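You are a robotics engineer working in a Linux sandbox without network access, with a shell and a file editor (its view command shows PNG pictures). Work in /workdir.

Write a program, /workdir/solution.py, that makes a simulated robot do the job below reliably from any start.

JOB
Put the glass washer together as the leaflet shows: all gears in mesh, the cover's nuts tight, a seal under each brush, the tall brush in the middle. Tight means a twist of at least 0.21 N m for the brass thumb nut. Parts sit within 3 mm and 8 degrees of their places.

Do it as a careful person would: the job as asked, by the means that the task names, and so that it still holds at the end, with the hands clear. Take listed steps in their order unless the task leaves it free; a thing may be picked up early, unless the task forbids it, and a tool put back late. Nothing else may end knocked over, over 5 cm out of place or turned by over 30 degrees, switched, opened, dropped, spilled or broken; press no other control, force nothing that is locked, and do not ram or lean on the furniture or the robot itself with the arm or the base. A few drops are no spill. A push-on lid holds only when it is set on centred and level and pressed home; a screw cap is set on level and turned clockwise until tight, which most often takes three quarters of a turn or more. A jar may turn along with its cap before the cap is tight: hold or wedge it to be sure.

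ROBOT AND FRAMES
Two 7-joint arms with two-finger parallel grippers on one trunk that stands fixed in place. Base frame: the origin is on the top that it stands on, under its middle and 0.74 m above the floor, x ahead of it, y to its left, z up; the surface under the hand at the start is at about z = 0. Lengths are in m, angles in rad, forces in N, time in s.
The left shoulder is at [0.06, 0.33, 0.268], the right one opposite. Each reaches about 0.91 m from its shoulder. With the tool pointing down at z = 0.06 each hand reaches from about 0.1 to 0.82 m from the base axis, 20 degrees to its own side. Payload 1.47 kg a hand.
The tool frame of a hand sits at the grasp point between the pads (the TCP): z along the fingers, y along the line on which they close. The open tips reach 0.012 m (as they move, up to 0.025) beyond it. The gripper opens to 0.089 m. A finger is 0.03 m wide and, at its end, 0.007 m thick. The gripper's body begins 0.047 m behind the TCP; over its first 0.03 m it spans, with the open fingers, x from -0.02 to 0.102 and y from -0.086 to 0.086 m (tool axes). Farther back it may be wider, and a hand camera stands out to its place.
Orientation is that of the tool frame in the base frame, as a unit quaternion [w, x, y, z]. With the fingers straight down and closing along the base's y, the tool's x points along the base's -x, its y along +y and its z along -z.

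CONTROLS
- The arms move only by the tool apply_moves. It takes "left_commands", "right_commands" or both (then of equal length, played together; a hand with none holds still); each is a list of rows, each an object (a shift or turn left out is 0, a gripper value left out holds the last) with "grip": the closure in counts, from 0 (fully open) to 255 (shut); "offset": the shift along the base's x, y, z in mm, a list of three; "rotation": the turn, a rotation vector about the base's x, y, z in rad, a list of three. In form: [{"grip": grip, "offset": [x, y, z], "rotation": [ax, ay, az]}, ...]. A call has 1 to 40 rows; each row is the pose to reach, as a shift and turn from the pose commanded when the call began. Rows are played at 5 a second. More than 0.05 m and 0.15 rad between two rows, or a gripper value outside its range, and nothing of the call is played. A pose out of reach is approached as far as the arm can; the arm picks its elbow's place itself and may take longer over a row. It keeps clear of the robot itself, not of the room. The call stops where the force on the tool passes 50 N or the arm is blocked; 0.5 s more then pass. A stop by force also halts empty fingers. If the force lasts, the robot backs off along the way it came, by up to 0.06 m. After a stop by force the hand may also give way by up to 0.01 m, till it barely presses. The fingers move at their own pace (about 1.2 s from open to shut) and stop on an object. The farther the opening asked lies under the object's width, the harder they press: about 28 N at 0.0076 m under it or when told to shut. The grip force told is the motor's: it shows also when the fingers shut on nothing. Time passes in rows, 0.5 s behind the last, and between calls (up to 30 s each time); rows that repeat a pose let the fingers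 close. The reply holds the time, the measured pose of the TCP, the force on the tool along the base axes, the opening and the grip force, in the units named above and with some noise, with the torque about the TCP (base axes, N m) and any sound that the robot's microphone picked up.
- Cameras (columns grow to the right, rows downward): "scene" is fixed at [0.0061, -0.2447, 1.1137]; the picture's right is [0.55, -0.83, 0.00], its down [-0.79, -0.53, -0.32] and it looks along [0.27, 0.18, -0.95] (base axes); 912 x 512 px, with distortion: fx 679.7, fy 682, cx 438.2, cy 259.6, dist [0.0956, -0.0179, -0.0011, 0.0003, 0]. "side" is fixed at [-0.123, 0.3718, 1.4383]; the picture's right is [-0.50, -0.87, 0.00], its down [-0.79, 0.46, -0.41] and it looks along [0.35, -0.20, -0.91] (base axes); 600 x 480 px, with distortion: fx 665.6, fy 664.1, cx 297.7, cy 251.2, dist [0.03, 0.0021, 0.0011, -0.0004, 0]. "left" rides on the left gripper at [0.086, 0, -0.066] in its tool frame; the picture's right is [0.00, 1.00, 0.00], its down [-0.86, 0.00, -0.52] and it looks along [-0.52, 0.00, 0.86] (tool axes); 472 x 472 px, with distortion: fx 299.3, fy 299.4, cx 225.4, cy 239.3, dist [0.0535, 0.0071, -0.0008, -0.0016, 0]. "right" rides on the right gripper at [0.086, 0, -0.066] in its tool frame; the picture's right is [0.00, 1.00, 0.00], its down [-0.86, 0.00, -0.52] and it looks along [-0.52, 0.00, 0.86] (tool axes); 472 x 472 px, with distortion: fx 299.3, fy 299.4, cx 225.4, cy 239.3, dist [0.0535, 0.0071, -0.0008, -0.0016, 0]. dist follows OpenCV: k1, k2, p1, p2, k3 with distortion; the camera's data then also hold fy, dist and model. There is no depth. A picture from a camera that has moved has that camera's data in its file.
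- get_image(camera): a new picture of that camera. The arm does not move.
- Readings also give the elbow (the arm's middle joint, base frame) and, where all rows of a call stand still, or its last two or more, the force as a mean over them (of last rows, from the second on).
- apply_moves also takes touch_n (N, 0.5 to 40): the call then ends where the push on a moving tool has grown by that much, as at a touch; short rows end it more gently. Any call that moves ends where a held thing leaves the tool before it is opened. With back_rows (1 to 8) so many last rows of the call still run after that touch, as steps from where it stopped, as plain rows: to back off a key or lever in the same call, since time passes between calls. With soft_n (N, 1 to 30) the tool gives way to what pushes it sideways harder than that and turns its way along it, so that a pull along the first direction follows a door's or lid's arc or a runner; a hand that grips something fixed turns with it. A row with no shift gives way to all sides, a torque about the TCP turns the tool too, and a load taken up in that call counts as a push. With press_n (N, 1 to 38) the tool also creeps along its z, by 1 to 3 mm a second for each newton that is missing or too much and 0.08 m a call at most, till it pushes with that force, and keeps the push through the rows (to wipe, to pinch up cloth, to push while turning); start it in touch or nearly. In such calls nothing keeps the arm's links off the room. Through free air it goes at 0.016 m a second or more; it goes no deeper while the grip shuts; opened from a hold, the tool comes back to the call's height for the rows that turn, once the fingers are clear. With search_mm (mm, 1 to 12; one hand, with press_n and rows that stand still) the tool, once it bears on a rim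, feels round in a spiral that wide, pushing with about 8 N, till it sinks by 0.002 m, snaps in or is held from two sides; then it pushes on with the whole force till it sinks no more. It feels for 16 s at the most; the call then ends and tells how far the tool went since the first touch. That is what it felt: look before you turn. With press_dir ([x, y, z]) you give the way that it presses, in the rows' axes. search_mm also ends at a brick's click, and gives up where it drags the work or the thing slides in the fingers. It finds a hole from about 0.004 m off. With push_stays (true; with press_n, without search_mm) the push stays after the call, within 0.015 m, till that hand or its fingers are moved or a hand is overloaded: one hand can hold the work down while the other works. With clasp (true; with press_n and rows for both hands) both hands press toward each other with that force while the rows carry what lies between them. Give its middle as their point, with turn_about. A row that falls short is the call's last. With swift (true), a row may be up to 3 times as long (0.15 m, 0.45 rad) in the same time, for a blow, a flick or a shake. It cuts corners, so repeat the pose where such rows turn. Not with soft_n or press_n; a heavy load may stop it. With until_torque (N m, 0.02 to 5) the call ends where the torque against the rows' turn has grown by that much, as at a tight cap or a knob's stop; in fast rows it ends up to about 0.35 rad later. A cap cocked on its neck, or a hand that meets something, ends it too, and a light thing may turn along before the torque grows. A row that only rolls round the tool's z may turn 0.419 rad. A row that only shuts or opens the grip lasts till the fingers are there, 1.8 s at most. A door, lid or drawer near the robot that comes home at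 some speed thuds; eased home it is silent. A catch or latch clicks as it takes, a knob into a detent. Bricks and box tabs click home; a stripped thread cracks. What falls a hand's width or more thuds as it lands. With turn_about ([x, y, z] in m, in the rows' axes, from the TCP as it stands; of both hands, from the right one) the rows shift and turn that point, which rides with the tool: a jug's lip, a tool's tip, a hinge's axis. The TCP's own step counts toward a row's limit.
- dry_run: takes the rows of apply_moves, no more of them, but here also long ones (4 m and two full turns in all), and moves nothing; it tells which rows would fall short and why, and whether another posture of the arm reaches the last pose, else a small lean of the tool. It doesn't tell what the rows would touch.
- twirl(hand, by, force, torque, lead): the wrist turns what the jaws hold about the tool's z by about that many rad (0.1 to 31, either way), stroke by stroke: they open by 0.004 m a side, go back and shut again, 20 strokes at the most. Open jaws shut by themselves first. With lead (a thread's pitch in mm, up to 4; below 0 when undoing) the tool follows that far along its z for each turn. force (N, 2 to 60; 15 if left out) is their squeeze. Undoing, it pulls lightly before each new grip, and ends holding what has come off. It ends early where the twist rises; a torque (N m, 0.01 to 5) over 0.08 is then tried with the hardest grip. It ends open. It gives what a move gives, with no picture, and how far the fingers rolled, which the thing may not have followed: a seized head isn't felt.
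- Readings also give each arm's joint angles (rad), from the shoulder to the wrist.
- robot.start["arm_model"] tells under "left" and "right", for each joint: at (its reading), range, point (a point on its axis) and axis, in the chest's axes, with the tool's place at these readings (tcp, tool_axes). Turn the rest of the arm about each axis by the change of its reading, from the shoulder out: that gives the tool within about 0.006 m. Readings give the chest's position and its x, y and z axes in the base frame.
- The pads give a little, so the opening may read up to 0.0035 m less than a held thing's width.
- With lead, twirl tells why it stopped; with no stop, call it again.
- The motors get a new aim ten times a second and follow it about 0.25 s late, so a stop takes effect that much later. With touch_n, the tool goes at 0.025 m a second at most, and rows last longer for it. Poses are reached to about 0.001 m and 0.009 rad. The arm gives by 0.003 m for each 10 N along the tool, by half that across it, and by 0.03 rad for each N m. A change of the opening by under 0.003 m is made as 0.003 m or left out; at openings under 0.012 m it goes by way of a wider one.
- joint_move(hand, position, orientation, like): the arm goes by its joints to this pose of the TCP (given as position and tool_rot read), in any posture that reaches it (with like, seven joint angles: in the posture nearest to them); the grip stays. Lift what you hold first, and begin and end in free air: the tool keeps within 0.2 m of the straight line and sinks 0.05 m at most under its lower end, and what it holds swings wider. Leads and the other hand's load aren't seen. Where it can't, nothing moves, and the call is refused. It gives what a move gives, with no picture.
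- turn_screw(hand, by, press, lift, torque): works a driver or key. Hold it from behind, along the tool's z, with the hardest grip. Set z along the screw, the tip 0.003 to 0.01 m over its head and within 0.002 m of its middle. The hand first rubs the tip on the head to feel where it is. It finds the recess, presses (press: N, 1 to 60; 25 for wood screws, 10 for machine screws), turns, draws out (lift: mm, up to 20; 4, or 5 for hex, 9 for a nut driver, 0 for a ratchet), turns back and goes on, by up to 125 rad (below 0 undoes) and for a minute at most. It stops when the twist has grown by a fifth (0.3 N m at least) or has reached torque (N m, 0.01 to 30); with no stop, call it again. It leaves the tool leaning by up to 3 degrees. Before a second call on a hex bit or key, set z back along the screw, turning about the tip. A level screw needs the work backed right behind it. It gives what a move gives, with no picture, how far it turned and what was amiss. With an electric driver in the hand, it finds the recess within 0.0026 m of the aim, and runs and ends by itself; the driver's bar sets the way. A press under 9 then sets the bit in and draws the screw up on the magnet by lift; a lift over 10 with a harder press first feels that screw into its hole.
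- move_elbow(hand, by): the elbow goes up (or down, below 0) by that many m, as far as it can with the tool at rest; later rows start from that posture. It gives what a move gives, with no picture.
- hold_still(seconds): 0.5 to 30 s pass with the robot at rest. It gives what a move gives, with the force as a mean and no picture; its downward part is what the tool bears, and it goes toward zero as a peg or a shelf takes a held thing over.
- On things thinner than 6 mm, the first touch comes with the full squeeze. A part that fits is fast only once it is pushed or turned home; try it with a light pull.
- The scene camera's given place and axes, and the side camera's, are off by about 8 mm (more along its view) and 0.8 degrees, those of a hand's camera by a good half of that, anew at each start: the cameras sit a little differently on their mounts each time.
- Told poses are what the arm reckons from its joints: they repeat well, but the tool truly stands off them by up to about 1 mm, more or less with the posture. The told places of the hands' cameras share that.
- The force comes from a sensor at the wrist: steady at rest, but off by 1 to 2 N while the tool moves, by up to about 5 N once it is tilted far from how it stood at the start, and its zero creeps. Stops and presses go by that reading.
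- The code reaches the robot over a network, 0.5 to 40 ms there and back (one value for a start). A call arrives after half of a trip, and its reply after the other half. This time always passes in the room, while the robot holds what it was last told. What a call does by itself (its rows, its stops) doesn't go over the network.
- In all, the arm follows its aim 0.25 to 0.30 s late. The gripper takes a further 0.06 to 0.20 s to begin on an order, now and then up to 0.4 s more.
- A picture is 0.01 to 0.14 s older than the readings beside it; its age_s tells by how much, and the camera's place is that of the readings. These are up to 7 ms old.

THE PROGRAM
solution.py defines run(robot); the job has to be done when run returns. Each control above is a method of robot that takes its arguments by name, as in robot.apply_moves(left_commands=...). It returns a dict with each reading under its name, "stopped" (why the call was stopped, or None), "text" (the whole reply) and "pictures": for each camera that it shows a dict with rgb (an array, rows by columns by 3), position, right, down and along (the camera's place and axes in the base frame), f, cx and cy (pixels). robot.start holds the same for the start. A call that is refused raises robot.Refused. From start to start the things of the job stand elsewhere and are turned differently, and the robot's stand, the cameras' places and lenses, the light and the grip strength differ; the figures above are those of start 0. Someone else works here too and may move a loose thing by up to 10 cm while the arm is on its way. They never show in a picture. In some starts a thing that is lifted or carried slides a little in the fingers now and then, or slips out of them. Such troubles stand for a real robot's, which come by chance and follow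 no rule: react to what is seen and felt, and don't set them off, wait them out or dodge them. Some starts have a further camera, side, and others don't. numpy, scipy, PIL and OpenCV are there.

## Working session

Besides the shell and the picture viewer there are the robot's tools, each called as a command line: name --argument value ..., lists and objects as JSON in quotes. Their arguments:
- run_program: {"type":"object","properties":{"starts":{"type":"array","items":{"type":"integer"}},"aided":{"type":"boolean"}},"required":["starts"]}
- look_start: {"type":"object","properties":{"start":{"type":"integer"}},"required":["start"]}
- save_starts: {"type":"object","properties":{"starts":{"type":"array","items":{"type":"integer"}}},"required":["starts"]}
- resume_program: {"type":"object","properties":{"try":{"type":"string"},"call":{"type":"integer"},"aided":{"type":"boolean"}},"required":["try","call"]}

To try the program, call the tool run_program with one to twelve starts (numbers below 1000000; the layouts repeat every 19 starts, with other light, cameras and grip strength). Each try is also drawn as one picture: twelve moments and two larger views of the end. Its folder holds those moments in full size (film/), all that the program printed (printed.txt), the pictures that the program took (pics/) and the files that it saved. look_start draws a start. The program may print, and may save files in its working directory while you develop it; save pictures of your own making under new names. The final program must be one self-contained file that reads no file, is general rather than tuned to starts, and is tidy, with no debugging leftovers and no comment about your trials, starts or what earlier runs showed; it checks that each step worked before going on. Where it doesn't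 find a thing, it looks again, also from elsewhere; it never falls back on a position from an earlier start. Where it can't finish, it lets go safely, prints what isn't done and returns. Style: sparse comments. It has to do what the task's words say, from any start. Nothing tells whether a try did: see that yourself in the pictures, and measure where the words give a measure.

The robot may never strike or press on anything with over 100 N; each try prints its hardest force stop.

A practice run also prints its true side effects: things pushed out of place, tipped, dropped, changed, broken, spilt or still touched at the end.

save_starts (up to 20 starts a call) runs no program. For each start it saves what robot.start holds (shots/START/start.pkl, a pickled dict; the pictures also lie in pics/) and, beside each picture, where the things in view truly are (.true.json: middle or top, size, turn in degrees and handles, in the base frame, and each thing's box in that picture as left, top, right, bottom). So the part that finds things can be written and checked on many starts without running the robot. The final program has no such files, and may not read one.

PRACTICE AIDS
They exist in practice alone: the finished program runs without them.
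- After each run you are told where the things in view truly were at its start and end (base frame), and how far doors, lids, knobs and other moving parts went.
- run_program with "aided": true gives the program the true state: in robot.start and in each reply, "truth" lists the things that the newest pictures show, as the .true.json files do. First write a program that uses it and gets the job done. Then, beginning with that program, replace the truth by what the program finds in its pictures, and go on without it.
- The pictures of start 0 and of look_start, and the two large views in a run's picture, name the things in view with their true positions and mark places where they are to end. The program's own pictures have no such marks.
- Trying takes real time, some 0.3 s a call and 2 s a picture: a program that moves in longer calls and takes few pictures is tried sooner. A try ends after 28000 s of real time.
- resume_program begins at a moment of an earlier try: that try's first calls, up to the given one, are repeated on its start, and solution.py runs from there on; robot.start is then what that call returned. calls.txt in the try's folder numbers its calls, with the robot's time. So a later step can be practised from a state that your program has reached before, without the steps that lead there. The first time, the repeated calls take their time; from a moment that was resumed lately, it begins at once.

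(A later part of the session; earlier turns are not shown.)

View /tmp/a.png

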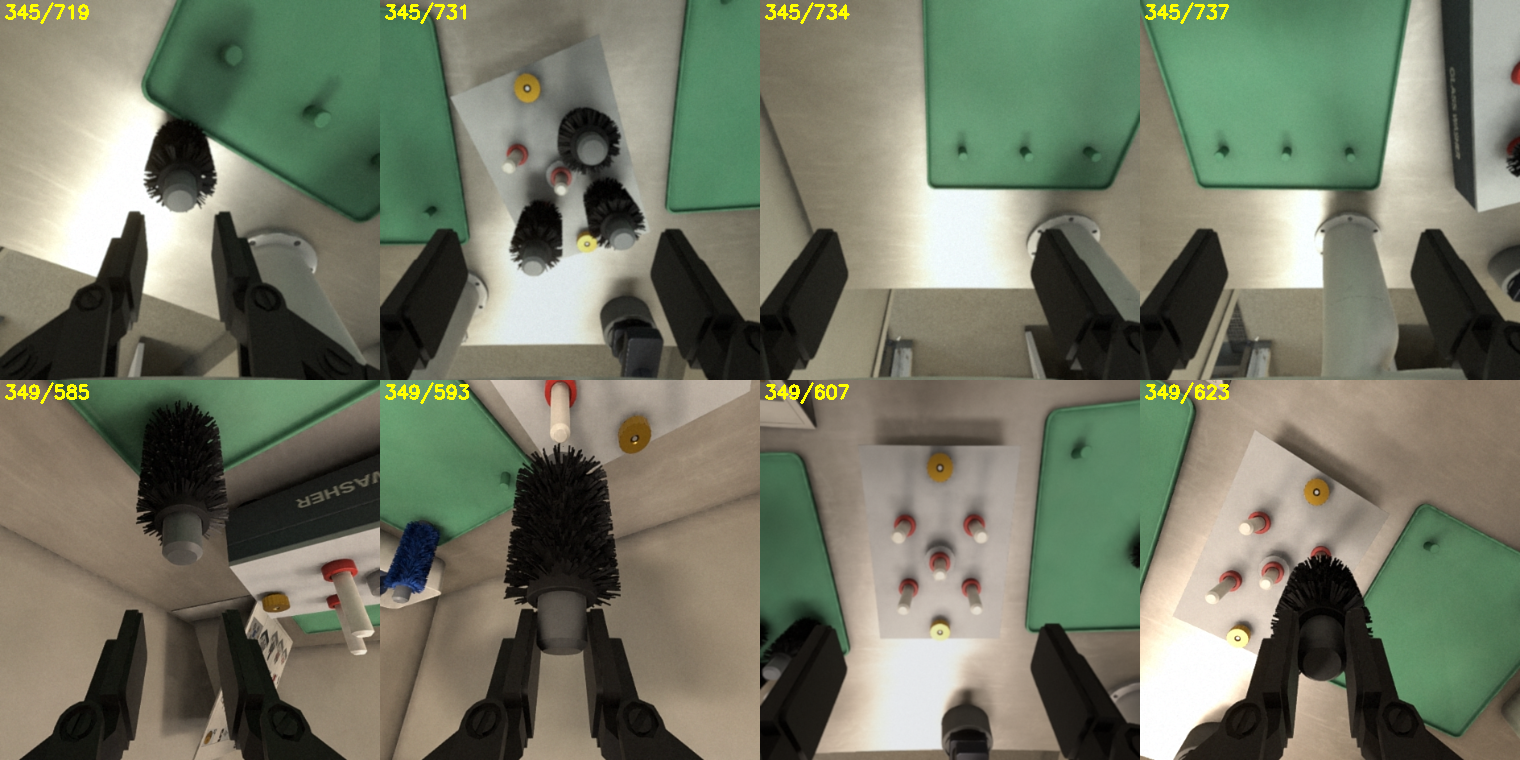

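```bash
cd /workdir && python - <<E
import glob,json,numpy as np,cv2
from scipy import ndimage as ni
out=[]
for s in (344,346,348,349,351,352,353,354):
    fs=sorted(glob.glob(f'runs/037_start{s}/pics/*.png'),key=lambda f:int(f.split('/')[-1].split('_')[0]))[-16:]
    best=[]
    for f in fs:
        i=cv2.imread(f);h=cv2.cvtColor(i,cv2.COLOR_BGR2HSV)
        m=(h[...,0]>15)&(h[...,0]<32)&(h[...,1]>130)&(h[...,2]>80);l,n=ni.label(ni.binary_opening(m));a=sorted(ni.sum(m,l,range(1,n+1)))[::-1]+[0,0]
        best.append((a[1],f))
    f=max(best)[1];i=cv2.resize(cv2.imread(f),(380,380));cv2.putText(i,f'{s} '+f.split('/')[-1][:3],(4,18),0,.6,(0,255,255),2);out.append(i)
cv2.imwrite('/tmp/a.png',np.vstack([np.hstack(out[:4]),np.hstack(out[4:])]))
E
cmp solution.py solution_v11.py && cmp solution.py runs/037_start354/solution.py && echo "solution.py is the tested file"; grep -n -E "open\(|pickle|truth|import " solution.py; grep -n "#" solution.py | grep -i -E "start|trial|run|tried|layout"
```

```text
solution.py is the tested file
2:from contextlib import suppress
3:from dataclasses import dataclass, replace
4:from itertools import product
6:import cv2
7:import numpy as np
8:from scipy.spatial.transform import Rotation
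```

View /tmp/a.png

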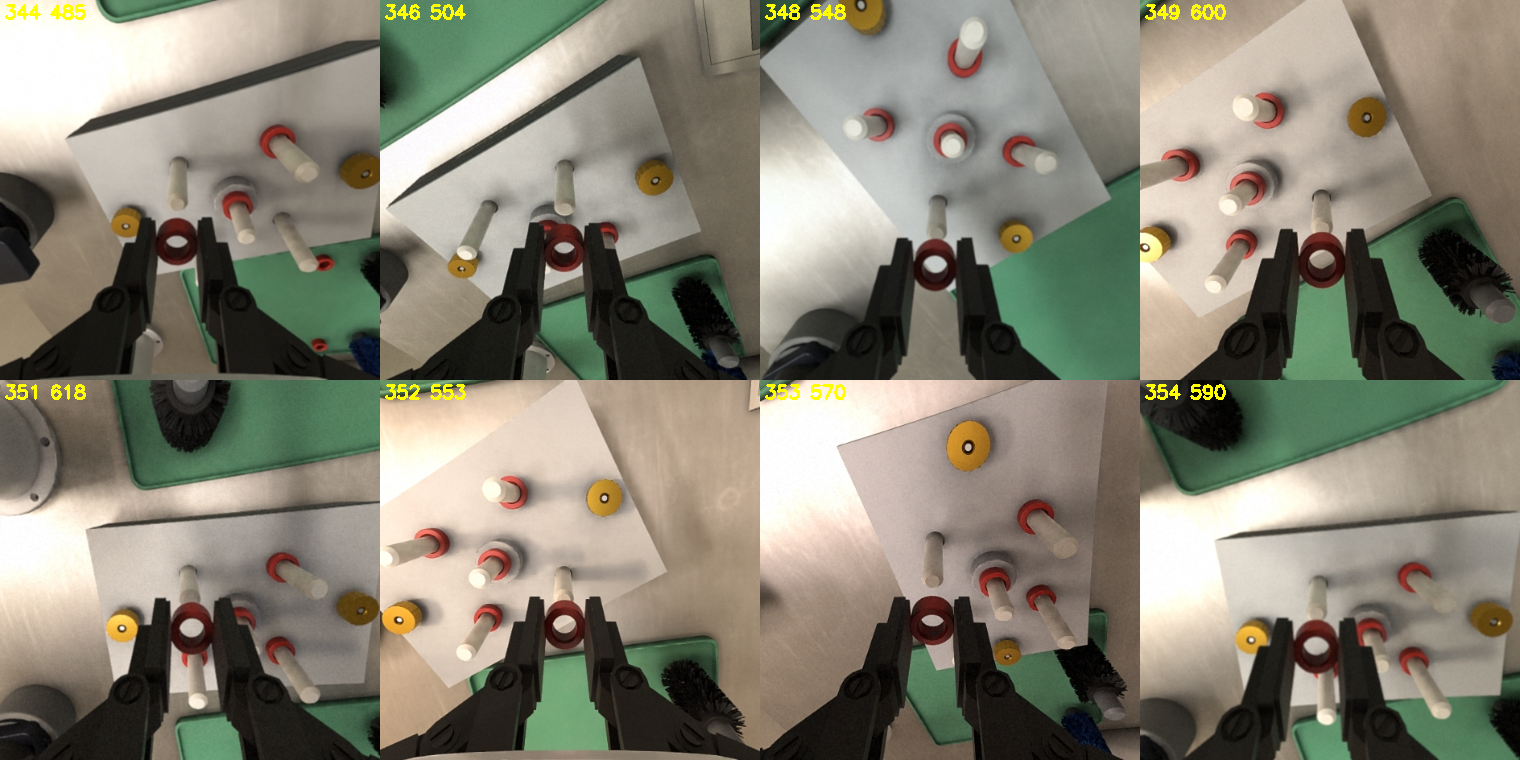

